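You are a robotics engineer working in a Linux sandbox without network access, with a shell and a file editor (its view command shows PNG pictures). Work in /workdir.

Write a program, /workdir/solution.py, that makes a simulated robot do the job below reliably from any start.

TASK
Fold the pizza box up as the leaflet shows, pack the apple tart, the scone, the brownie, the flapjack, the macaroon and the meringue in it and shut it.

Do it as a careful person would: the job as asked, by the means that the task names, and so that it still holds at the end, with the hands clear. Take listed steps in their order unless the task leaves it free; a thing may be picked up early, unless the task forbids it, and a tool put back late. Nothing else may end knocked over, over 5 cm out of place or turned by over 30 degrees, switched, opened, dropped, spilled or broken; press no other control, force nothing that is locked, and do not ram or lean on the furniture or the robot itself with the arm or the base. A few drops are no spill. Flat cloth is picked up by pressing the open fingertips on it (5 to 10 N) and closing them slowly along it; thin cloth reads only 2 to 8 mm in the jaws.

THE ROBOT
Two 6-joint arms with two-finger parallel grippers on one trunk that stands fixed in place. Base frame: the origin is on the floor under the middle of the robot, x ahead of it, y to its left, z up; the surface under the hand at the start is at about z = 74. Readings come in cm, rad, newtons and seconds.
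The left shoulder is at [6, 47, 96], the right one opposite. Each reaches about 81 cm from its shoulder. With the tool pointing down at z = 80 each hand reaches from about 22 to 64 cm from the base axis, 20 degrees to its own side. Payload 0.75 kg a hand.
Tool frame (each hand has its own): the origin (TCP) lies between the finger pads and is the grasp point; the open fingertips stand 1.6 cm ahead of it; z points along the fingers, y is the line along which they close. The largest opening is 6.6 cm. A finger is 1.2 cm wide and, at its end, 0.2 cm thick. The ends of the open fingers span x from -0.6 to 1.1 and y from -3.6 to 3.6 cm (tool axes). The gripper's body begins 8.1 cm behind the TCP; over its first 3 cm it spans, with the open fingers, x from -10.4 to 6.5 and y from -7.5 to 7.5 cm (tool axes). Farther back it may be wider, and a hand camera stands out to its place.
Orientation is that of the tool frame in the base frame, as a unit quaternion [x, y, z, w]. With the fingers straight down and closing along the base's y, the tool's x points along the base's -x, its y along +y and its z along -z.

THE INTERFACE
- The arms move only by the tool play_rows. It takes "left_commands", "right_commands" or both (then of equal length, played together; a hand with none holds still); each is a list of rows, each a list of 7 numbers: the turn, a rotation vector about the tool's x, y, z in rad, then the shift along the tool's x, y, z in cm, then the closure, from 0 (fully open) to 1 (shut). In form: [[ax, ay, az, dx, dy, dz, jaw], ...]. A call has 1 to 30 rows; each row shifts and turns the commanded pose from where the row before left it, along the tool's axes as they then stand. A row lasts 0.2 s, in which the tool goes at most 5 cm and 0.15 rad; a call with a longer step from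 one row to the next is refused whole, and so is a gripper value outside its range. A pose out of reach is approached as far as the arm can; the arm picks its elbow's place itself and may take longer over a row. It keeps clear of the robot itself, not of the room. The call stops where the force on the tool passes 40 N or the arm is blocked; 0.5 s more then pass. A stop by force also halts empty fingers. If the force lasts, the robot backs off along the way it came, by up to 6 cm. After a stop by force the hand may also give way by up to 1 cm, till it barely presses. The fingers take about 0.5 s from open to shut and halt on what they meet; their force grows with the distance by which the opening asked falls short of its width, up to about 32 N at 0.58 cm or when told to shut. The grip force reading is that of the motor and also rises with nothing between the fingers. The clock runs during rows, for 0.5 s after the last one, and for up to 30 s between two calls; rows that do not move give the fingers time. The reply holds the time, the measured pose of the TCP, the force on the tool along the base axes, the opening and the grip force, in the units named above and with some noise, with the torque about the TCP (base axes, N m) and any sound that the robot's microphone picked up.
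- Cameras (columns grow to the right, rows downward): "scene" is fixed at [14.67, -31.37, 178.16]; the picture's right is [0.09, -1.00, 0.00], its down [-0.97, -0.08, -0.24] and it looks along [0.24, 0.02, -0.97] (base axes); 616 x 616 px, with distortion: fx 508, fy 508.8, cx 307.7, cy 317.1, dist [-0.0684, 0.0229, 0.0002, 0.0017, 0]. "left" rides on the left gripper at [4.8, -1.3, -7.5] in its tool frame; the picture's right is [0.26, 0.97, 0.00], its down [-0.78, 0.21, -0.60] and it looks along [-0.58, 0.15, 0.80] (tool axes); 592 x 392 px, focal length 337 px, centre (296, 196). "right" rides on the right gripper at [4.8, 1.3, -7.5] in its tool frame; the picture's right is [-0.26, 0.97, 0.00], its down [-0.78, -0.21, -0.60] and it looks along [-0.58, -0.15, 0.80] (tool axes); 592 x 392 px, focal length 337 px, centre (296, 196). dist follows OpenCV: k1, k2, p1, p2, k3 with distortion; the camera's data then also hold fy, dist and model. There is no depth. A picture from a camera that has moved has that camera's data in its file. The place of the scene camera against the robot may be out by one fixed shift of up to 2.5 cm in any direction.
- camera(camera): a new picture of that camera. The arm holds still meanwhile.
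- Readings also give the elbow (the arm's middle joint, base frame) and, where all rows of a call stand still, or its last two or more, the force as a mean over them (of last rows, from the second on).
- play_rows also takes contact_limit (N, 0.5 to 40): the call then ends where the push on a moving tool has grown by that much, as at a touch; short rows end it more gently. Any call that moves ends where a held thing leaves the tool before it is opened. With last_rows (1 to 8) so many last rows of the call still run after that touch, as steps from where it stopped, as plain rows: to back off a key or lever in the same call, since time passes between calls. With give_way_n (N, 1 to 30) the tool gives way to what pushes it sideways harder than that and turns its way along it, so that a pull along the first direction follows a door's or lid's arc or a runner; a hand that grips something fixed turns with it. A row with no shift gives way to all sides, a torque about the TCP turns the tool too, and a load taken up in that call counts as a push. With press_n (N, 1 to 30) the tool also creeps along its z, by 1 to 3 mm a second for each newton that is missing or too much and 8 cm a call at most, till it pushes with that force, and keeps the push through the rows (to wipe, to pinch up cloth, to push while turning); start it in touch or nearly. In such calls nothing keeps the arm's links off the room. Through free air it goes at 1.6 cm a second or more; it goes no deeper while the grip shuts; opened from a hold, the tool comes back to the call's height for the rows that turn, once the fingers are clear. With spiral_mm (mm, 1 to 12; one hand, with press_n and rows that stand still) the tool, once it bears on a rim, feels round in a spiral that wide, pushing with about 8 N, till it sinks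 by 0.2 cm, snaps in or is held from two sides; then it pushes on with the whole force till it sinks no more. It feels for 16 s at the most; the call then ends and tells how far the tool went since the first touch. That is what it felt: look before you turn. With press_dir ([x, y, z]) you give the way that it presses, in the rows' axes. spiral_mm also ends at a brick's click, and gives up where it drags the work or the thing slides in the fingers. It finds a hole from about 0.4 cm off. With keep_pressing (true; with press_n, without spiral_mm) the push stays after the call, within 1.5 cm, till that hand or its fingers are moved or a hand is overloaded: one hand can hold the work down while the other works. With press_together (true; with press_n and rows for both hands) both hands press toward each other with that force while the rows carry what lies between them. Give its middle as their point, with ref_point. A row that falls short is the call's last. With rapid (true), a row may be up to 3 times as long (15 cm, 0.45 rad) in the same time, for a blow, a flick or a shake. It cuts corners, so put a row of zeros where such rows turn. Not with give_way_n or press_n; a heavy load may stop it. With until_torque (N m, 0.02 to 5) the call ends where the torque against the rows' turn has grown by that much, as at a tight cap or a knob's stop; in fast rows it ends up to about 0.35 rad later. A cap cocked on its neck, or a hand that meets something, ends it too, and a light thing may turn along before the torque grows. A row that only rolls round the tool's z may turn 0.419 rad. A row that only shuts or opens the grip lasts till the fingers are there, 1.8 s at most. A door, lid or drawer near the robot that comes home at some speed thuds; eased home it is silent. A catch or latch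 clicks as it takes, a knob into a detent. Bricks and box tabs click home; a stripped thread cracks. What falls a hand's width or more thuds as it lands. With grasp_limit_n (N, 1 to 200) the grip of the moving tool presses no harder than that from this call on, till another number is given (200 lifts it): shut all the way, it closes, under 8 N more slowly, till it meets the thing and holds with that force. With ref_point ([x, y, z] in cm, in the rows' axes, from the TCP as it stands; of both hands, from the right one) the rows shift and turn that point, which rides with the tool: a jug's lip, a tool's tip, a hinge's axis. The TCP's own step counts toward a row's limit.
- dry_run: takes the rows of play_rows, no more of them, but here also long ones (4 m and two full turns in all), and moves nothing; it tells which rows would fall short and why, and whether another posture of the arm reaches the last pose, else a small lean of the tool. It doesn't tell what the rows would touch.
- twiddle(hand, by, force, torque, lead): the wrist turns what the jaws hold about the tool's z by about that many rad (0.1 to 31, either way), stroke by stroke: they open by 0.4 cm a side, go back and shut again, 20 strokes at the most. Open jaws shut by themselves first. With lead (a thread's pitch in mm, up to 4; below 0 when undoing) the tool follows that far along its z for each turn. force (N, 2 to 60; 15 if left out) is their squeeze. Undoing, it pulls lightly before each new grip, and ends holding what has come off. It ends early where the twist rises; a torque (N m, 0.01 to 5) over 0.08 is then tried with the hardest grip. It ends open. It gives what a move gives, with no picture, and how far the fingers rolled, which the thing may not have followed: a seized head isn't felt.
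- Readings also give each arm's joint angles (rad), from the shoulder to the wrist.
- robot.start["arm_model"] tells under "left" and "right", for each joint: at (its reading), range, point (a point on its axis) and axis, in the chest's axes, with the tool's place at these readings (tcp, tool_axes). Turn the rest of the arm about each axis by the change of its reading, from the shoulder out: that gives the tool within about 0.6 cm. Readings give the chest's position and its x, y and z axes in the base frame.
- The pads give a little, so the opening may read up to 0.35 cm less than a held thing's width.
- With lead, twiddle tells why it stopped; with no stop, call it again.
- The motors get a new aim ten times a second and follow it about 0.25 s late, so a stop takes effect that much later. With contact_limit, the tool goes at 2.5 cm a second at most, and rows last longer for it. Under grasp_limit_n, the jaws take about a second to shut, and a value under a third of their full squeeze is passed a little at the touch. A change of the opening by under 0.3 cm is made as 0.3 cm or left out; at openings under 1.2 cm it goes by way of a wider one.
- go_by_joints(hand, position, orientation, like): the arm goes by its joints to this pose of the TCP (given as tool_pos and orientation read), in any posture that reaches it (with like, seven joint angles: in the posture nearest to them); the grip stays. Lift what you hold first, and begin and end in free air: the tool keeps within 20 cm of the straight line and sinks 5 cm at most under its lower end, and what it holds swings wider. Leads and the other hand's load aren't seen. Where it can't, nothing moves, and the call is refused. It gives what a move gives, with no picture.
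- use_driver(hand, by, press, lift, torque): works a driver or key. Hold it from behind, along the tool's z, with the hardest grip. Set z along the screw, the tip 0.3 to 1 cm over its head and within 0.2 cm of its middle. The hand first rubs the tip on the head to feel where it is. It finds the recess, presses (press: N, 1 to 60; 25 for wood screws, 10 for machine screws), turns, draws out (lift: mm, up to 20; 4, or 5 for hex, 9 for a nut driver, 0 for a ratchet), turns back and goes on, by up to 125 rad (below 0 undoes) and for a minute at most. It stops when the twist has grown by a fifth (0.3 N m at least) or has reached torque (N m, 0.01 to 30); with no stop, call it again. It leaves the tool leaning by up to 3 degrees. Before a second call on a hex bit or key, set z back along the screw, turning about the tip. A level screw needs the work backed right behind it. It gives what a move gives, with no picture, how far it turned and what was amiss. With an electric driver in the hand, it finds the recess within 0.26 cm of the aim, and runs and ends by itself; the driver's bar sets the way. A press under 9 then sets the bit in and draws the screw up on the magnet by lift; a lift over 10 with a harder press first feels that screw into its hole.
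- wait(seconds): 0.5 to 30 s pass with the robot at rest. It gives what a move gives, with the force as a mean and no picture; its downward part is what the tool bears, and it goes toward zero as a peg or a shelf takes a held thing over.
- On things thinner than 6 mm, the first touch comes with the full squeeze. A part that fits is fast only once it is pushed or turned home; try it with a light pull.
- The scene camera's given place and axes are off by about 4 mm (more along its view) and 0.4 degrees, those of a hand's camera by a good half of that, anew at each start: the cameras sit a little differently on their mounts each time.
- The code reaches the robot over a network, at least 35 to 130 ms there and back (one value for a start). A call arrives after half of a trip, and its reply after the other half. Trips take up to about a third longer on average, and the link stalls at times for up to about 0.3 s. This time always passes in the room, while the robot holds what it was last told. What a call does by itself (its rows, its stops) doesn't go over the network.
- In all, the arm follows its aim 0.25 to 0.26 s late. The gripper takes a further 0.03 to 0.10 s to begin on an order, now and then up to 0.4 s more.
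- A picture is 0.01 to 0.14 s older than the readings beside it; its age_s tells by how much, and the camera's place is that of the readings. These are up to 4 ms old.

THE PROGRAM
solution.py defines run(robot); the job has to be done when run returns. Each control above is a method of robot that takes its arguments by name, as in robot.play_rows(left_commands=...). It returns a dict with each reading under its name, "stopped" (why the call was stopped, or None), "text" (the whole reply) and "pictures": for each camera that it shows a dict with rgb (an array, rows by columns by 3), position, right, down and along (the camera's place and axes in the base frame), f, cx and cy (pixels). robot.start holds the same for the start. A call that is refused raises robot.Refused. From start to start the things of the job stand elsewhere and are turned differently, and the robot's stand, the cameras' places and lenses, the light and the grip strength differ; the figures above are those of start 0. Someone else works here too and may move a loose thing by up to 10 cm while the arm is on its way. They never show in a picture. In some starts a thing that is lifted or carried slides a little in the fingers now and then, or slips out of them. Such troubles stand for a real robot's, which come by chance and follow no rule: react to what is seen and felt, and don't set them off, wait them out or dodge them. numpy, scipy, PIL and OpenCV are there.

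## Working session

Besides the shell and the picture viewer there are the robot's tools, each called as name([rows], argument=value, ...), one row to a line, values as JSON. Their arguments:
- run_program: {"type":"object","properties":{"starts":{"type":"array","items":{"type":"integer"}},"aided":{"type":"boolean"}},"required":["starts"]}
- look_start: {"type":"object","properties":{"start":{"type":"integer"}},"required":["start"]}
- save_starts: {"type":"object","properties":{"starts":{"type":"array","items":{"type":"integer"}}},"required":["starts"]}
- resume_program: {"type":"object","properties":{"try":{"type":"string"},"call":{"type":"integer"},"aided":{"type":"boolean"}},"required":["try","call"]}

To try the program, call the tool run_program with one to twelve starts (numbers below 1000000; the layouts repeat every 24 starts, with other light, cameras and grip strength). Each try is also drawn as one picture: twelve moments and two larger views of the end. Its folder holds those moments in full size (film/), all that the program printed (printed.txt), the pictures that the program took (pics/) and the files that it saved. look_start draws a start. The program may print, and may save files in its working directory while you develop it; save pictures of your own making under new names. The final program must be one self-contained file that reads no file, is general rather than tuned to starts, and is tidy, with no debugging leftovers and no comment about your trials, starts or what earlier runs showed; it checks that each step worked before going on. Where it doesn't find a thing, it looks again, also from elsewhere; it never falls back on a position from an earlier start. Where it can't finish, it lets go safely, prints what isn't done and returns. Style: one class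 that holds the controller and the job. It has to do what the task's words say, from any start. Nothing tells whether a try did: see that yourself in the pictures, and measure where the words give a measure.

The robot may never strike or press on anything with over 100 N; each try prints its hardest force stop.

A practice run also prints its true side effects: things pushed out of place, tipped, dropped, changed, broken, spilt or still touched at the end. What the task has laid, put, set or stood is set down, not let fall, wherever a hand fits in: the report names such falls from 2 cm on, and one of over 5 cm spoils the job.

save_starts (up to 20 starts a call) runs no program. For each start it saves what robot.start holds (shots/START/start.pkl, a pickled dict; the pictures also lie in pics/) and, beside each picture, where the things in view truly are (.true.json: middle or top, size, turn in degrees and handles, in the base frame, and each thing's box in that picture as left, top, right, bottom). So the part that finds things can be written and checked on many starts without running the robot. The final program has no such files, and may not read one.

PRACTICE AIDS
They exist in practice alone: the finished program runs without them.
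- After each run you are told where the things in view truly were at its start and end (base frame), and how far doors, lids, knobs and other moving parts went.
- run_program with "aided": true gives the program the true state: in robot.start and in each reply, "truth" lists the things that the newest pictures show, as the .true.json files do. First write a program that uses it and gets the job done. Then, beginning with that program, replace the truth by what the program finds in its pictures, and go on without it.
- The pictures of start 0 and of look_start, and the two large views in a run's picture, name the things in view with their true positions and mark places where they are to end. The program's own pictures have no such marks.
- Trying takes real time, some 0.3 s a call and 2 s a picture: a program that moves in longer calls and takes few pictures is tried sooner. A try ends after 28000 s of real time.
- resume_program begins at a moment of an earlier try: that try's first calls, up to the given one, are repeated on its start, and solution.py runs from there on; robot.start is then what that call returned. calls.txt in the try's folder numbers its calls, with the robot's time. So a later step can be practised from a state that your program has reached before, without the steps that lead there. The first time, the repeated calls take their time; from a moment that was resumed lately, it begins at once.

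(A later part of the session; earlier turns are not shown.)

View /workdir/tmp/m.png

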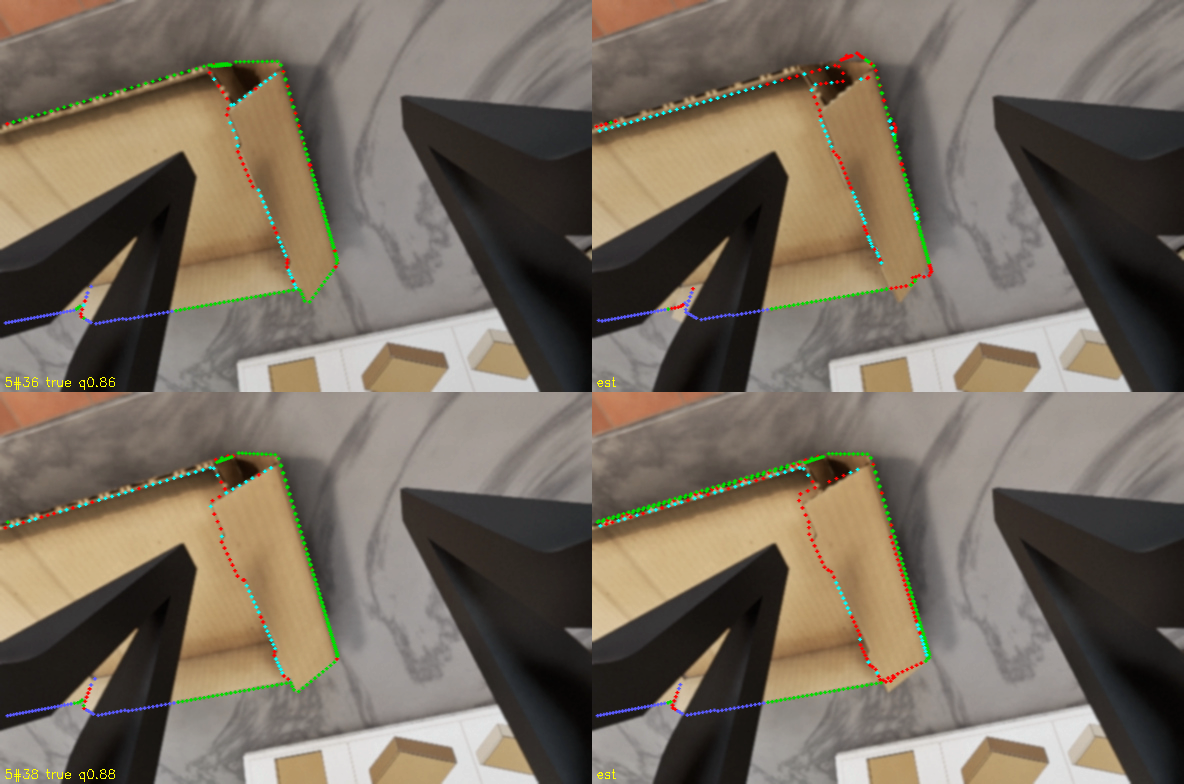

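```bash
cd /workdir; wc -l src/*.py tmp/e.py; cat src/a_head.py src/b_ctrl.py
```

```text
  293 src/a_head.py
  155 src/b_ctrl.py
  254 src/c_see.py
  401 src/d_fold.py
  104 src/dev.py
   34 tmp/e.py
 1241 total
"""Folds a pizza box from its flat blank, packs six pastries in it and shuts it."""
import itertools
import math
from typing import NamedTuple

import cv2
import numpy as np
from scipy import ndimage, optimize
from scipy.spatial.transform import Rotation

TABLE = 74.0
CARD = 0.3
WALL_TOP = 0.67
OPEN = 6.6              # widest opening of the jaws
TIP = 1.6               # the fingertips stand this far ahead of the TCP
HANDS = ("left", "right")
X, Y, UP = np.eye(3)
NEAR = (0 * X, 2.5 * X, -2.5 * X, 2.5 * Y, -2.5 * Y)
WORK_PLACE = 42, -44, 180       # where the box is folded (x, y, yaw): all its creases are in the right arm's reach
DOWN = np.diag([-1.0, 1.0, -1.0])

UPPER_ARM, FOREARM, HAND, ELBOW_OFFSET = 30.594, 30.0, 19.97, 0.1974
JOINT_RANGE = np.array([[-3.054, 3.054], [-1.815, 1.222], [0.035, 3.107],
                        [-3.054, 3.054], [-1.833, 2.199], [-3.054, 3.054]])
JOINT_LAG = np.array([1.5, 11.0, 7.0, 3.0, 3.0, 3.5]) * 1e-3    # rad by which friction holds each joint back
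JOINT_GIVE = np.array([11.0, 3.2, 5.2, 12.0, 5.5, 15.0]) * 1e-3  # rad by which each yields to 1 N m
FLANGE = np.array([[0.0, 0, 1], [0, 1, 0], [-1, 0, 0]])
# How far an arm may be from its model: the joints' zeros, the shoulder's place and tilt, the camera's place and turn.
ARM_DOUBT = np.array([0.02] * 3 + [0.06] * 3 + [0.7, 0.7, 0.3] + [0.006] * 2 + [0.15] * 3 + [0.004] * 3)


def vec(*values):
    return np.array(values, float)


def unit(v):
    return v / np.linalg.norm(v)


def sind(degrees):
    return math.sin(math.radians(degrees))


def cosd(degrees):
    return math.cos(math.radians(degrees))


def spin(rotation_vector):
    return cv2.Rodrigues(np.asarray(rotation_vector, float))[0]


def turn(axis, degrees):
    return spin(axis * math.radians(degrees))


def rotvec(matrix):
    return Rotation.from_matrix(matrix).as_rotvec()


def wrap(degrees, period=360):
    return (degrees + period / 2) % period - period / 2


def heading(v):
    return math.degrees(math.atan2(v[1], v[0]))


def mirror(hand):
    return 1 if hand == "right" else -1


def shoulder(hand):
    return vec(6, -47 * mirror(hand), 96)


def forward_kinematics(q, hand):
    m, pitch = mirror(hand), q[1] + q[2] - math.pi / 2
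    waist = spin(UP * m * q[0])
    wrist = shoulder(hand) + waist @ vec(UPPER_ARM * math.sin(q[1] + ELBOW_OFFSET) + FOREARM * math.cos(pitch), 0,
                                         UPPER_ARM * math.cos(q[1] + ELBOW_OFFSET) - FOREARM * math.sin(pitch))
    axes = waist @ spin(Y * pitch) @ spin(X * m * q[3]) @ spin(Y * q[4]) @ spin(X * m * q[5]) @ FLANGE
    return wrist + HAND * axes[:, 2], axes


def inverse_kinematics(place, axes, hand, near=None):
    """Joint angles for a tool pose, nearest to `near`; None where the wrist is out of reach."""
    m, wrist = mirror(hand), place - HAND * axes[:, 2] - shoulder(hand)
    waist, radius, span = math.atan2(wrist[1], wrist[0]), math.hypot(*wrist[:2]), np.linalg.norm(wrist)
    if not 2 < span < UPPER_ARM + FOREARM - 1e-3:
        return None
    lean = math.atan2(radius, wrist[2]) - math.acos((UPPER_ARM ** 2 + span ** 2 - FOREARM ** 2) / (2 * UPPER_ARM * span))
    pitch = math.atan2(UPPER_ARM * math.cos(lean) - wrist[2], radius - UPPER_ARM * math.sin(lean))
    rest = (spin(UP * waist) @ spin(Y * pitch)).T @ axes @ FLANGE.T
    q = vec(m * waist, lean - ELBOW_OFFSET, pitch - lean + ELBOW_OFFSET + math.pi / 2,
            m * math.atan2(rest[1, 0], -rest[2, 0]), math.acos(np.clip(rest[0, 0], -1, 1)),
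            m * math.atan2(rest[0, 1], rest[0, 2]))
    if near is None:
        return q
    postures = [q, q * vec(1, 1, 1, 1, -1, 1) + vec(0, 0, 0, math.pi, 0, math.pi)]
    for posture in postures:
        posture[[3, 5]] += 2 * math.pi * np.round((near - posture)[[3, 5]] / (2 * math.pi))
    return min(postures, key=lambda posture: np.abs(posture - near).sum())


def true_pose(q, hand, errors):
    """Where the tool is at these joint readings on an arm with these errors."""
    (place, axes), tilt = forward_kinematics(q + errors[:6], hand), spin(vec(*errors[9:11], 0))
    return shoulder(hand) + errors[6:9] + tilt @ (place - shoulder(hand)), tilt @ axes


def joint_margin(q):
    return -1.0 if q is None else float(np.minimum(q - JOINT_RANGE[:, 0], JOINT_RANGE[:, 1] - q).min())


def gravity_sag(q):
    """How far the shoulder and the elbow come to rest below their command."""
    pitch = q[1] + q[2] - math.pi / 2
    from_elbow = FOREARM * math.cos(pitch) + 10 * math.cos(pitch + q[4])
    return vec(0, 4.5e-4 * (UPPER_ARM * math.sin(q[1] + ELBOW_OFFSET) + from_elbow), 2e-4 * from_elbow, 0, 0, 0)


def joint_strain(q, hand, push):
    """How far the joints yield when the fingertips push with this force (N)."""
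    def work(angles):
        place, axes = forward_kinematics(angles, hand)
        return (place + TIP * axes[:, 2]) @ push / 100

    if not push.any():
        return np.zeros(6)
    return JOINT_GIVE * vec(*((work(q + 1e-4 * one) - work(q)) / 1e-4 for one in np.eye(6)))


PARKED = {"left": (vec(32, 35, 100), DOWN), "right": (vec(24, -76, 104), turn(UP, -60) @ DOWN)}


def aim(place, axes, opening=None, push=0.0):
    """A waypoint: the pose of the TCP, the opening (None keeps it) and the fingertips' push (a number: downward)."""
    return place, axes, opening, -UP * push if np.isscalar(push) else push


class Panel(NamedTuple):
    """A part of the flat blank, in the box's frame: x to its right side, y toward the lid."""
    parent: str
    crease: tuple       # a point on the crease by which it hangs on its parent
    out: float          # the heading from that crease across the panel
    outline: tuple

    @property
    def width(self):
        return float(((np.array(self.outline) - self.crease) @ vec(cosd(self.out), sind(self.out))).max())


def across(parent, *half):
    """A panel that spans the blank's middle line, from the right half of its outline."""
    return Panel(parent, (0, half[0][1]), math.copysign(90, half[-1][1] - half[0][1]),
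                 (*half, *((-x, y) for x, y in half[::-1])))


def pair(name, parent, crease, out, *outline):
    """A panel of the right half and its mirror image."""
    return {f"{side} {name}": Panel(parent.format(side), (sign * crease[0], crease[1]), 90 + sign * (out - 90),
                                    tuple((sign * x, y) for x, y in outline)) for side, sign in (("right", 1), ("left", -1))}


PANELS = {
    "base": across(None, (9.65, -10.17), (9.65, 10.16)),
    **pair("side", "base", (9.65, 0), 0, (9.65, -9.82), (14.65, -9.82), (14.65, 9.82), (9.65, 9.82)),
    **pair("front ear", "{} side", (9.65, -9.82), -90, (9.95, -9.82), (14.5, -9.82), (14.5, -13.9), (13.4, -15.85), (9.95, -15.85)),
    **pair("back ear", "{} side", (9.65, 9.82), 90, (9.95, 9.82), (14.5, 9.82), (14.5, 13.65), (13.4, 15.6), (9.95, 15.6)),
    "front wall": across("base", (9.8, -10.17), (9.8, -15.17)),
    "wall top": across("front wall", (9.4, -15.17), (9.4, -15.84)),
    "inner wall": across("wall top", (9.35, -15.84), (9.2, -20.7)),
    **pair("tab", "inner wall", (5.3, -20.7), -90, (3.6, -20.7), (7.1, -20.7), (6.9, -21.0), (3.8, -21.0)),
    "back wall": across("base", (9.7, 10.16), (9.7, 15.23)),
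    "lid": across("back wall", (9.24, 15.23), (9.24, 34.6)),
    **pair("wing", "lid", (9.24, 26.5), 0,
           (9.24, 15.7), (10.1, 16.0), (11.15, 16.8), (12.35, 18.3), (13.4, 20.35), (13.4, 32.2), (9.24, 33.8)),
    "flap": across("lid", (8.7, 34.6), (7.6, 38.68)),
}
SIDES, FRONT = ("right side", "left side"), ("front wall", "wall top", "inner wall")


def panel_frames(angles):
    """For each panel the turn and the shift that take it from the flat blank to its folded place."""
    frames = {"base": (np.eye(3), np.zeros(3))}
    for name, (parent, crease, out, _) in list(PANELS.items())[1:]:
        hinge, fold = vec(*crease, CARD / 2), turn(vec(sind(out), -cosd(out), 0), angles[name])
        axes, shift = frames[parent]
        frames[name] = axes @ fold, shift + axes @ (hinge - fold @ hinge)
    return frames


def hanging_on(creases):
    """For each panel, whether it moves with one of these creases."""
    moves = {None: False}
    for name, panel in PANELS.items():
        moves[name] = name in creases or moves[panel.parent]
    return np.array([moves[name] for name in PANELS])


def panel_edges(outline):
    """The start, the end and the outward normal of each edge of an outline."""
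    corners = np.array([(*corner, 0) for corner in outline], float)
    ends = np.roll(corners, -1, axis=0)
    normals = np.cross(ends - corners, UP) / np.linalg.norm(ends - corners, axis=1, keepdims=True)
    return corners, ends, normals * np.sign(np.sum(normals * (corners - corners.mean(0)), axis=1, keepdims=True))


def rim_points(spacing=0.5):
    """Points along the edges of all panels: the panel's number, the place and the outward normal of each."""
    points = [(number, start + (end - start) * part, normal) for number, panel in enumerate(PANELS.values())
              for start, end, normal in zip(*panel_edges(panel.outline))
              for count in [math.ceil(np.linalg.norm(end - start) / spacing)] for part in (np.arange(count) + 0.5) / count]
    return tuple(np.array(column) for column in zip(*points))


EDGES = {name: panel_edges(panel.outline) for name, panel in PANELS.items()}
RIM_PANEL, RIM_PLACE, RIM_NORMAL = rim_points()


def pinhole(picture):
    """The picture without its lens's distortion, as the logarithm of each colour."""
    f, centre = picture["f"], vec(picture["cx"], picture["cy"])
    rgb = np.ascontiguousarray(picture["rgb"], np.float32)
    if "dist" in picture:
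        lens, plain = (np.array([[f, 0, centre[0]], [0, fy, centre[1]], [0, 0, 1]]) for fy in (picture["fy"], f))
        rgb = cv2.undistort(rgb, lens, np.array(picture["dist"], float), None, plain)
    axes = Rotation.from_matrix(np.column_stack([picture[name] for name in ("right", "down", "along")])).as_matrix()
    return View(np.log(cv2.GaussianBlur(rgb, (0, 0), 0.8) + 6), np.array(picture["position"], float), axes, f, centre)


class View(NamedTuple):
    colours: np.ndarray
    place: np.ndarray
    axes: np.ndarray
    f: float
    centre: np.ndarray

    def pixels(self, points):
        local = (points - self.place) @ self.axes
        return self.centre + self.f * local[..., :2] / np.maximum(local[..., 2:], 0.5)

    def rays(self, pixels):
        rays = np.concatenate([(pixels - self.centre) / self.f, np.ones_like(pixels[..., :1])], axis=-1) @ self.axes.T
        return rays / np.linalg.norm(rays, axis=-1, keepdims=True)

    def seen_from(self, axes, origin):
        """The same view with the camera's place given in another frame."""
        return self._replace(place=(self.place - origin) @ axes, axes=axes.T @ self.axes)


class Fit(NamedTuple):
    """The box as one picture shows it, and the edge points that were found: on the box, in the picture, and their normals."""
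    pose: tuple
    angles: dict
    quality: float
    points: np.ndarray
    pixels: np.ndarray
    normals: np.ndarray


def sample(image, pixels):
    pixels = pixels.astype(np.float32)
    return cv2.remap(image, pixels[..., 0], pixels[..., 1], cv2.INTER_LINEAR, borderValue=[math.nan] * 4)


class Pastry(NamedTuple):
    spot: np.ndarray
    round: bool
    length: float
    width: float
    yaw: float

    def distance(self, point):
        """How far a point lies from the pastry's rim, seen from above."""
        local = np.abs(turn(UP, -self.yaw) @ (point - self.spot))[:2]
        if self.round:
            return float(np.linalg.norm(local)) - self.width / 2
        return float(np.linalg.norm(np.maximum(local - (self.length / 2, self.width / 2), 0)))


class Unfinished(Exception):
    """A step of the job could not be done."""


class PizzaBoxJob:

    def __init__(self, robot):
        self.robot = robot
        self.clicks = 0
        self.centre, self.yaw, self.angles = vec(45, -30, TABLE), 0.0, dict.fromkeys(PANELS, 0.0)
        self.scene_error = np.zeros(3)
        self.start_arms()

    # ---------------------------------------------------------------- the arms

    def start_arms(self):
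        self.reading = self.robot.start
        self.closure = dict.fromkeys(HANDS, 0.0)
        self.errors = {hand: np.zeros(len(ARM_DOUBT)) for hand in HANDS}
        self.drag = {hand: np.zeros(6) for hand in HANDS}       # which way each joint last moved
        self.goal, self.command, self.was, self.mount = {}, {}, {}, {}
        for hand in HANDS:
            place, axes = self.read_pose(hand)
            self.mount[hand] = pinhole(self.reading["pictures"][hand]).seen_from(axes, place)
            self.was[hand] = self.joints(hand)
            self.rebase(hand)

    def read_pose(self, hand):
        return (np.array(self.reading[hand + "_tool_pos"], float),
                Rotation.from_quat(self.reading[hand + "_orientation"]).as_matrix())

    def joints(self, hand="right"):
        listed = np.delete(np.array(self.reading[hand + "_joint angles"], float), 2)
        exact = inverse_kinematics(*self.read_pose(hand), hand, listed)
        return listed if exact is None or np.abs(exact - listed).max() > 0.03 else exact

    def pose(self, hand="right"):
        return true_pose(self.joints(hand), hand, self.errors[hand])

    def fingertip(self, finger, hand="right"):
        place, axes = self.pose(hand)
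        return place + axes @ vec(0, finger * self.opening(hand) / 2, TIP)

    def opening(self, hand="right"):
        return self.reading[hand + "_opening"]

    def force(self, hand="right"):
        return np.array(self.reading.get(hand + "_mean force", self.reading[hand + "_wrist_force"]), float)

    def posture(self, place, axes, hand="right", near=None):
        """The joint readings at which the tool truly has this pose, or None."""
        errors = self.errors[hand]
        tilt = spin(vec(*errors[9:11], 0))
        q = inverse_kinematics(shoulder(hand) + (place - shoulder(hand) - errors[6:9]) @ tilt, tilt.T @ axes, hand,
                               None if near is None else near + errors[:6])
        return None if q is None else q - errors[:6]

    def solve(self, place, axes, hand, near=None):
        q = self.posture(place, axes, hand, near)
        if q is None:
            raise Unfinished("a place is out of the arm's reach")
        return q

    def strain(self, q, hand, push):
        return joint_strain(q + self.errors[hand][:6], hand, push)

    def command_for(self, q, hand):
        """The pose to command so that the soft joints come to rest at q."""
        return forward_kinematics(q - gravity_sag(q) + JOINT_LAG * self.drag[hand], hand)

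    def rebase(self, hand):
        """Takes a free hand's measured pose as the start of its next move."""
        q = self.joints(hand)
        told = inverse_kinematics(*self.command[hand], hand, q) if hand in self.command else None
        if told is not None:
            stood = np.abs(q - self.was[hand]) < 0.006
            self.drag[hand] = np.where(stood, np.clip((told + gravity_sag(q) - q) / JOINT_LAG, -1, 1), self.drag[hand])
        self.goal[hand] = (*self.pose(hand), np.zeros(3))
        self.command[hand] = self.command_for(q, hand)

    def feel(self, hand="right"):
        """Takes a pressing hand's measured pose and push as the start of its next move.

        Returns by how much the joints' command lies beyond what these two explain."""
        q, push = self.joints(hand), -self.force(hand)
        self.goal[hand] = (*self.pose(hand), push)
        told = inverse_kinematics(*self.command[hand], hand, q)
        return np.zeros(6) if told is None else told - q - self.strain(q, hand, push)

    def move(self, *waypoints, hand="right", step=3.0, swing=6.5, loaded=False, bias=None, **options):
        """Goes through the waypoints by at most step cm and swing degrees a row; tells whether nothing stopped it.

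        A loaded hand goes on from where it was told to be, a free one from where it is."""
        if not loaded:
            self.rebase(hand)
        (place, axes, push), sent, closure = self.goal[hand], self.command[hand], self.closure[hand]
        self.was[hand] = self.joints(hand)
        q = self.solve(place, axes, hand, self.was[hand])
        strained = q + self.strain(q, hand, push)
        rows, states = [], []
        for to_place, to_axes, opening, to_push in waypoints:
            to_closure = closure if opening is None else float(np.clip(1 - opening / OPEN, 0, 1))
            twist = rotvec(axes.T @ to_axes)
            count = math.ceil(max(np.linalg.norm(to_place - place) / step, math.degrees(np.linalg.norm(twist)) / swing,
                                  np.linalg.norm(to_push - push) / 8, 0.5) - 1e-6)
            for part in np.arange(1, count + 1) / count:
                goal = place + (to_place - place) * part, axes @ spin(twist * part), push + (to_push - push) * part
                q, before = self.solve(*goal[:2], hand, q), strained
                strained = q + self.strain(q, hand, goal[2])
                self.drag[hand] = np.clip(self.drag[hand] + (strained - before) / 0.003, -1, 1)
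                command = self.command_for(strained, hand) if bias is None else forward_kinematics(strained + bias, hand)
                jaw = closure + (to_closure - closure) * part
                roll, way = rotvec(sent[1].T @ command[1]), command[0] - sent[0]
                pieces = math.ceil(max(np.linalg.norm(roll) / 0.148, np.linalg.norm(way) / 4.9, 1))
                for _ in range(pieces):
                    rows.append([float(v) for v in (*(roll / pieces), *(sent[1].T @ way / pieces), jaw)])
                    sent = sent[0] + way / pieces, sent[1] @ spin(roll / pieces)
                    states.append((goal, sent, jaw, self.drag[hand]))
            place, axes, push, closure = to_place, to_axes, to_push, to_closure
        for first in range(0, len(rows), 30):
            batch = rows[first:first + 30]
            self.reading = self.robot.play_rows(**{hand + "_commands": batch}, **options)
            self.goal[hand], self.command[hand], self.closure[hand], self.drag[hand] = states[first + len(batch) - 1]
            self.clicks += self.reading["text"].count("click")
            if self.reading["stopped"] or "out of reach" in self.reading["text"]:
                self.goal[hand], self.command[hand] = (*self.pose(hand), np.zeros(3)), self.read_pose(hand)
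                self.drag[hand] = np.clip(gravity_sag(self.joints(hand)) / JOINT_LAG, -1, 1)
                if self.closure[hand] < 1:
                    self.closure[hand] = float(np.clip(1 - self.opening(hand) / OPEN, 0, 1))
                return False
        return True

    def settle(self, place, axes, hand="right", opening=None, within=0.15, **options):
        """Goes to a pose in free air and corrects what the joints fall short by."""
        for _ in range(3):
            self.move(aim(place, axes, opening), hand=hand, **options)
            if (np.linalg.norm(self.fingertip(0, hand) - place - TIP * axes[:, 2]) < within
                    and np.linalg.norm(rotvec(self.pose(hand)[1].T @ axes)) < 0.015):
                return

    def shift(self, by, hand="right", opening=None, **options):
        place, axes = self.goal[hand][:2] if options.get("loaded") else self.pose(hand)
        return self.move(aim(place + by, axes, opening), hand=hand, **options)

    def grip(self, opening, hand="right", **options):
        place, axes, push = self.goal[hand]
        return self.move(aim(place, axes, opening, push), hand=hand, loaded=True, **options)

    def pause(self, seconds):
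        self.reading = self.robot.wait(seconds=seconds)

    def travel(self, place, axes, hand="right", opening=None, floor=9.5):
        """Goes to a pose through the air, by the joints, with the TCP at least floor cm over the table."""
        now, now_axes = self.pose(hand)
        start, end = (vec(*p[:2], max(p[2], TABLE + floor)) for p in (now, place))
        first, last = self.solve(start, now_axes, hand, self.joints(hand)), self.solve(end, axes, hand)
        way = [aim(start, now_axes)] if start[2] > now[2] + 0.1 else []
        count = math.ceil(max(np.abs(last - first).max() / 0.11, np.linalg.norm(end - start) / 3.5, 1))
        for part in np.arange(1, count + 1) / count:
            on_way, way_axes = true_pose(first + (last - first) * part, hand, self.errors[hand])
            on_way[2] = max(on_way[2], TABLE + floor)
            way.append(aim(on_way, way_axes, opening))
        return self.move(*way, aim(place, axes, opening), hand=hand, step=4.0, swing=7.5)

    def park(self, hand):
        """Takes a hand out of the other one's way and out of the scene camera's view of the work."""
        self.travel(*PARKED[hand], hand, floor=16)
```

```bash
cd /workdir; cat src/c_see.py
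```

```text
    # ---------------------------------------------------------------- seeing the box

    def at(self, x, y, z=0.0):
        return self.centre + turn(UP, self.yaw) @ vec(x, y, z)

    def camera_pose(self, q, hand, errors):
        (place, axes), mount = true_pose(q, hand, errors), self.mount[hand]
        return {"place": place + axes @ (mount.place + errors[11:14]), "axes": axes @ spin(errors[14:]) @ mount.axes}

    def view(self, camera):
        view = pinhole(self.robot.camera(camera=camera)["pictures"][camera])
        if camera == "scene":
            return view._replace(place=view.place + self.scene_error)
        return view._replace(**self.camera_pose(self.joints(camera), camera, self.errors[camera]))

    def view_of(self, focus, axes, hand, height):
        """A picture of a point, taken with the hand's axes as given and the fingertips this high; None if out of reach."""
        sight = axes @ unit(vec(-0.4, -0.1 * mirror(hand), 0.9))
        camera = axes @ self.mount[hand].place
        place = focus - camera - sight * (TABLE + height + TIP + camera[2] - focus[2]) / -sight[2]
        q = self.posture(place, axes, hand)
        if joint_margin(q) < 0.12 or q[2] < 0.35 or q[4] < 0.2 or place[0] < 26:
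            return None
        self.travel(place, axes, hand, opening=OPEN, floor=min(height, self.headroom()))
        self.pause(0.5)
        return self.view(hand)

    def headroom(self):
        """The height over the table at which the TCP passes over the box."""
        frames = panel_frames(self.angles)
        return max(9.5, self.folded(frames, np.arange(len(RIM_PANEL)), RIM_PLACE)[:, 2].max() + 4)

    def card_distance(self, view, frames, pixels):
        """How far from the camera the rays through these pixels meet the folded card."""
        rays, nearest = view.rays(pixels), np.full(len(pixels), np.inf)
        for name, (axes, shift) in frames.items():
            start, way, (corners, _, normals) = (view.place - shift) @ axes, rays @ axes, EDGES[name]
            for face in (0, CARD):
                distance = (face - start[2]) / np.where(np.abs(way[:, 2]) < 1e-6, 1e-6, way[:, 2])
                inside = ((start + way * distance[:, None]) @ normals.T <= np.sum(corners * normals, axis=1)).all(axis=1)
                nearest = np.where(inside & (distance > 0), np.minimum(nearest, distance), nearest)
        return nearest

    def folded(self, frames, which, points, shifted=True):
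        axes, shifts = (np.array(part)[RIM_PANEL[which]] for part in zip(*frames.values()))
        return np.einsum("nij,nj->ni", axes, points) + shifts * shifted

    def outline(self, view, angles):
        """The rim points that show as edges: their numbers, flat places, pixels and normals, and which have the table behind them."""
        frames, every = panel_frames(angles), np.arange(len(RIM_PANEL))
        places = self.folded(frames, every, RIM_PLACE)
        pixels = view.pixels(places)
        along, outward, face = (view.pixels(places + self.folded(frames, every, way, False)) - pixels for way in
                                (0.1 * np.cross(RIM_NORMAL, UP), 0.1 * RIM_NORMAL, np.tile(CARD * UP, (len(every), 1))))
        normals = along[:, ::-1] * (1, -1) / (np.linalg.norm(along, axis=1, keepdims=True) + 1e-9)
        normals *= np.where(np.sum(normals * outward, axis=1, keepdims=True) < 0, -1, 1)
        upper = np.sum(normals * face, axis=1, keepdims=True) > 0
        pixels, distance = pixels + upper * face, np.linalg.norm(places - view.place, axis=1)
        size = vec(*view.colours.shape[1::-1])
        which = np.flatnonzero((np.abs(pixels - size / 2) < size / 2 - 4).all(axis=1))
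        step = normals[which] * view.f / distance[which, None]
        before, behind, beyond = (self.card_distance(view, frames, pixels[which] + step * cm) - distance[which]
                                  for cm in (-0.06, 0.1, 0.45))
        shown = (before > -1) & (behind > 1.2) & (beyond > 1.2)
        which = which[shown]
        return (which, RIM_PLACE[which] + upper[which] * CARD * UP, pixels[which], normals[which],
                np.isinf(behind[shown]) & np.isinf(beyond[shown]))

    def edge_layers(self, view):
        """How yellow and how bright each pixel is; what the black fingers hide is left out."""
        red, green, blue = np.moveaxis(view.colours, -1, 0)
        layers = np.dstack([1.7 * green - blue - 0.7 * red, (red + green) / 2])
        dark = ((red < np.percentile(red, 85) - 1.05) & (layers[..., 0] < np.percentile(layers[..., 0], 85))).astype(np.uint8)
        fingers = cv2.dilate(cv2.morphologyEx(dark, cv2.MORPH_OPEN, np.ones((9, 9), np.uint8)), np.ones((9, 9), np.uint8))
        layers[fingers > 0] = math.nan
        return layers

    def edge_strength(self, layers, pixels, normals, on_table, reach):
        """How much of an edge there is at each whole pixel from -reach to reach along the normals."""
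        steps = np.arange(-reach - 2, reach + 3)[None, :, None]
        profile = np.mean([sample(layers, (pixels + side * normals[:, ::-1] * (1, -1))[:, None] + steps * normals[:, None])
                           for side in (-2, 0, 2)], axis=0)
        drop = (profile[:, :-4] + profile[:, 1:-3] - profile[:, 3:-1] - profile[:, 4:]) / 2
        return np.where(on_table[:, None], drop[..., 0] / 0.15, np.abs(drop[..., 1]) / 0.3)

    def fit_box(self, view, pivot, pose, angles, free, doubt, reaches, unknown=()):
        """Moves the box and the free creases till the model's edges lie on those of the picture.

        pose is the box's (axes, origin); it tips about the pivot. doubt is how far off the pose (cm, degrees) and each
        free crease may be. Panels that hang on an unknown crease are left out."""
        layers, change = self.edge_layers(view), np.zeros(len(doubt))

        def changed(by):
            tip = spin(np.radians(vec(*by[3:5], 0)))
            return ((tip @ turn(UP, by[5]) @ pose[0], pivot + tip @ (pose[1] + by[:3] - pivot)),
                    {**angles, **{name: angles[name] + more for name, more in zip(free, by[6:])}})

        def offsets(by):
            to_pose, to_angles = changed(by)
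            moved = view.seen_from(*to_pose).pixels(self.folded(panel_frames(to_angles), which, places))
            return np.sum((moved - pixels) * normals, axis=1)

        for reach in reaches:
            now_pose, now_angles = changed(change)
            which, places, pixels, normals, on_table = self.outline(view.seen_from(*now_pose), now_angles)
            if len(which) < 20:
                return Fit(pose, angles, 0.0, *np.zeros((3, 0)))
            strength = self.edge_strength(layers, pixels, normals, on_table, reach)
            clear = np.isfinite(strength[:, reach]) & ~hanging_on(unknown)[RIM_PANEL[which]]
            strength = np.nan_to_num(strength)
            best = np.argmax(strength[:, 1:-1] * (1 - 0.4 * np.linspace(-1, 1, 2 * reach - 1) ** 2), axis=1) + 1
            before, peak, after = (strength[np.arange(len(best)), best + side] for side in (-1, 0, 1))
            found = best - reach + np.clip((after - before) / np.maximum(4 * peak - 2 * before - 2 * after, 1e-3), -1, 1)
            weight = np.clip((peak - 0.25) / 0.35, 0, 1) * clear * np.where(on_table | (reach < 10), 1, 0.1)
            here = offsets(change)
            slopes = np.column_stack([(offsets(change + 0.01 * one) - here) / 0.01 for one in np.eye(len(doubt))])
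            step = np.zeros(len(doubt))
            for scale in np.geomspace(reach, max(reach / 6, 0.8), 6):
                robust = weight / (1 + ((found - here - slopes @ step) / scale) ** 2) / (4 * scale ** 2 + 4)
                step = np.linalg.solve(slopes.T @ (slopes * robust[:, None]) + np.diag(doubt ** -2.0),
                                       slopes.T @ (robust * (found - here)) - change / doubt ** 2)
            change += step
        matched = clear & (peak > 0.35) & (np.abs(found - here - slopes @ step) < 1.6)
        self._debug = pixels, normals, on_table, clear, matched, found - here - slopes @ step, which
        pose, angles = changed(change)
        return Fit(pose, angles, np.sum(matched & on_table) / (np.sum(clear & on_table) + 12),
                   self.folded(panel_frames(angles), which, places)[matched],
                   (pixels + found[:, None] * normals)[matched], normals[matched])

    def agreement(self, view, layers, angles):
        """How well the picture bears out the edges that the box would show with these crease angles."""
        _, _, pixels, normals, on_table = self.outline(view, angles)
        strength = self.edge_strength(layers, pixels, normals, on_table, 3) * (1 - np.linspace(-0.7, 0.7, 7) ** 2)
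        return float(np.nansum(np.clip(strength.max(axis=1), 0, 0.8) - 0.3))

    def best_angles(self, view, layers, angles, free):
        """The agreement and the crease angles that fit the picture best, tried crease by crease."""
        for name, (least, most) in [*free.items()] * min(len(free), 2):
            tries = [{**angles, name: angle} for angle in np.arange(least, most + 1, 3.0)]
            angles = max(tries, key=lambda one: self.agreement(view, layers, one))
        return self.agreement(view, layers, angles), angles

    def read_box(self, view, focus, free, guesses):
        """The box's pose, and the angles of the free creases within their ranges, from a picture of a hand's camera."""
        doubt, layers, fits = vec(1.5, 1.5, 0.08, 0.15, 0.15, 4), self.edge_layers(view), []
        for off in NEAR:
            pose = turn(UP, self.yaw), self.centre + off
            pose = self.fit_box(view, focus, pose, self.angles, [], doubt, (40, 24, 12, 6, 4), free).pose
            _, angles = max((self.best_angles(view.seen_from(*pose), layers, {**self.angles, **guess}, free) for guess in guesses),
                            key=lambda found: found[0])
            loose = np.concatenate([np.minimum(doubt, (0.4, 0.4, 1, 1, 1, 1)), np.full(len(free), 5.0)])
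            fits.append(self.fit_box(view, focus, pose, angles, list(free), loose, (6, 4, 4)))
            if fits[-1].quality > 0.7:
                break
        return max(fits, key=lambda fit: fit.quality)

    def look(self, x, y, facing, free=(), guesses=({},), hand="right", height=17):
        """Measures the box anew, looking at its point (x, y) along the heading facing (in its own frame) or from elsewhere."""
        missed = 0
        for lean, more, higher in itertools.product((0, 15, 30), (0, 180, 45, -45, 90, -90), (0, 6)):
            focus, ahead = self.at(x, y), turn(UP, self.yaw + facing + more) @ X
            axes = turn(np.cross(unit(focus - shoulder(hand)), UP), lean) @ turn(UP, heading(ahead)) @ DOWN
            view = self.view_of(focus - 4 * ahead, axes, hand, height + higher)
            if view is None:
                continue
            fit = self.read_box(view, focus, dict(free), guesses)
            if self.accept(view, fit, focus, free):
                return self.adopt(fit)
            missed += 1
            if missed > 7:
                break
            if missed % 3 == 1:
                self.find_box(self.yaw + np.arange(-45, 46, 3))
        raise Unfinished("the box could not be made out")

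    def accept(self, view, fit, focus, free):
        return fit.quality > 0.55

    def search_box(self, view, yaws):
        """Finds the box anywhere on the table in a picture of the scene camera."""
        cell, half = 0.5, 84
        ground = np.stack([*np.meshgrid(np.arange(20, 80, cell), np.arange(-80, 30, cell), indexing="ij")], axis=-1)
        wide = np.pad(ground, ((half, half), (half, half), (0, 0)), "reflect", reflect_type="odd")
        yellow = sample(self.edge_layers(view)[..., 0], view.pixels(np.dstack([wide, np.full(wide.shape[:2], TABLE)])))
        card = np.nan_to_num(np.clip((yellow - np.nanpercentile(yellow[half:-half, half:-half], 30)) / 0.2, 0, 1), nan=0.3)
        seen = view.seen_from(turn(UP, self.yaw), self.centre)
        _, _, pixels, normals, on_table = self.outline(seen, self.angles)
        rays = [seen.rays((pixels + side * normals * seen.f / np.linalg.norm(seen.place))[on_table]) for side in (-0.8, 0.8)]
        inside, outside = (seen.place - way * seen.place[2] / way[:, 2:] for way in rays)
        found = []
        for yaw in yaws:
            pattern = np.zeros((2 * half + 1, 2 * half + 1), np.float32)
            for points, sign in ((inside, 1), (outside, -1)):
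                cells = np.clip(np.round((points @ turn(UP, yaw).T)[:, :2] / cell).astype(int), -half, half) + half
                np.add.at(pattern, tuple(cells.T), sign)
            scores = cv2.matchTemplate(card, pattern, cv2.TM_CCORR)
            found.append((scores.max(), yaw, *ground[np.unravel_index(scores.argmax(), scores.shape)]))
        _, yaw, x, y = max(found)
        centre = vec(x, y, TABLE)
        return self.fit_box(view, centre, (turn(UP, yaw), centre), self.angles, [], vec(1, 1, 1, 0.05, 0.05, 3), (8, 5, 4))

    def adopt(self, fit):
        self.centre, self.yaw, self.angles = vec(*fit.pose[1][:2], TABLE), heading(fit.pose[0][:, 0]), fit.angles

    def find_box(self, yaws):
        """Looks for the box with the scene camera, with the arms out of its way."""
        for hand in HANDS:
            self.park(hand)
        for _ in range(3):
            fit = self.search_box(self.view("scene"), yaws)
            if fit.quality > 0.4:
                return self.adopt(fit)
        raise Unfinished("the box was not found")

    def calibrate(self, hand, wanted):
        """Learns how far an arm and its camera are from their readings, from pictures of the flat blank."""
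        sightings, missed = [], 0
        foci = ((0, 12), (0, -14), (8, 14), (-8, -12), (8, -12), (-8, 14), (0, 30))

        def misfit(unknown):
            errors, (x, y, yaw) = unknown[:-3] * ARM_DOUBT, unknown[-3:]
            pose = turn(UP, self.yaw + yaw), self.centre + vec(x, y, 0)
            gaps = [np.sum((self.mount[hand]._replace(**self.camera_pose(q, hand, errors)).seen_from(*pose).pixels(fit.points)
                            - fit.pixels) * fit.normals, axis=1) for q, fit in sightings]
            return np.concatenate([*(np.arctan(gap) / 2 for gap in gaps), unknown[:-3], unknown[-3:] / (2 if hand == "right" else 0.01)])

        for number in range(400):
            focus = self.at(*foci[number % len(foci)])
            roll = heading(focus - shoulder(hand)) + wrap(137.5 * number, 250)
            lean = turn(turn(UP, 97 * number) @ X, (0, 25, 12)[number % 3])
            view = self.view_of(focus, lean @ turn(UP, roll) @ DOWN, hand, (24, 15, 20, 13)[number % 4] if sightings else 26)
            if view is None:
                continue
            doubt = vec(1.5, 1.5, 0.7, 4, 4, 5) / min(1 + len(sightings), 3)
            fit = max((self.fit_box(view, self.fingertip(0, hand), (turn(UP, self.yaw), self.centre + off), self.angles, [], doubt,
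                                    (40, 24, 12, 6, 4, 4)) for off in ([0 * X] if sightings else NEAR)), key=lambda fit: fit.quality)
            self.tell(f"calibrate {number} quality {fit.quality:.2f} n {len(fit.points)}", hand)
            if fit.quality < 0.55:
                missed += 1
                if missed > 10:
                    break
                if missed % 3 == 0:
                    self.find_box(np.arange(0, 360, 3))
                    sightings = []
                continue
            sightings.append((self.joints(hand), fit))
            unknown = np.concatenate([self.errors[hand] / ARM_DOUBT, np.zeros(3)])
            unknown = optimize.least_squares(misfit, unknown).x
            self.errors[hand] = unknown[:-3] * ARM_DOUBT
            self.centre, self.yaw = self.centre + vec(*unknown[-3:-1], 0), self.yaw + unknown[-1]
            if len(sightings) == wanted:
                return
        raise Unfinished(f"the {hand} hand's camera did not make out the blank")
```

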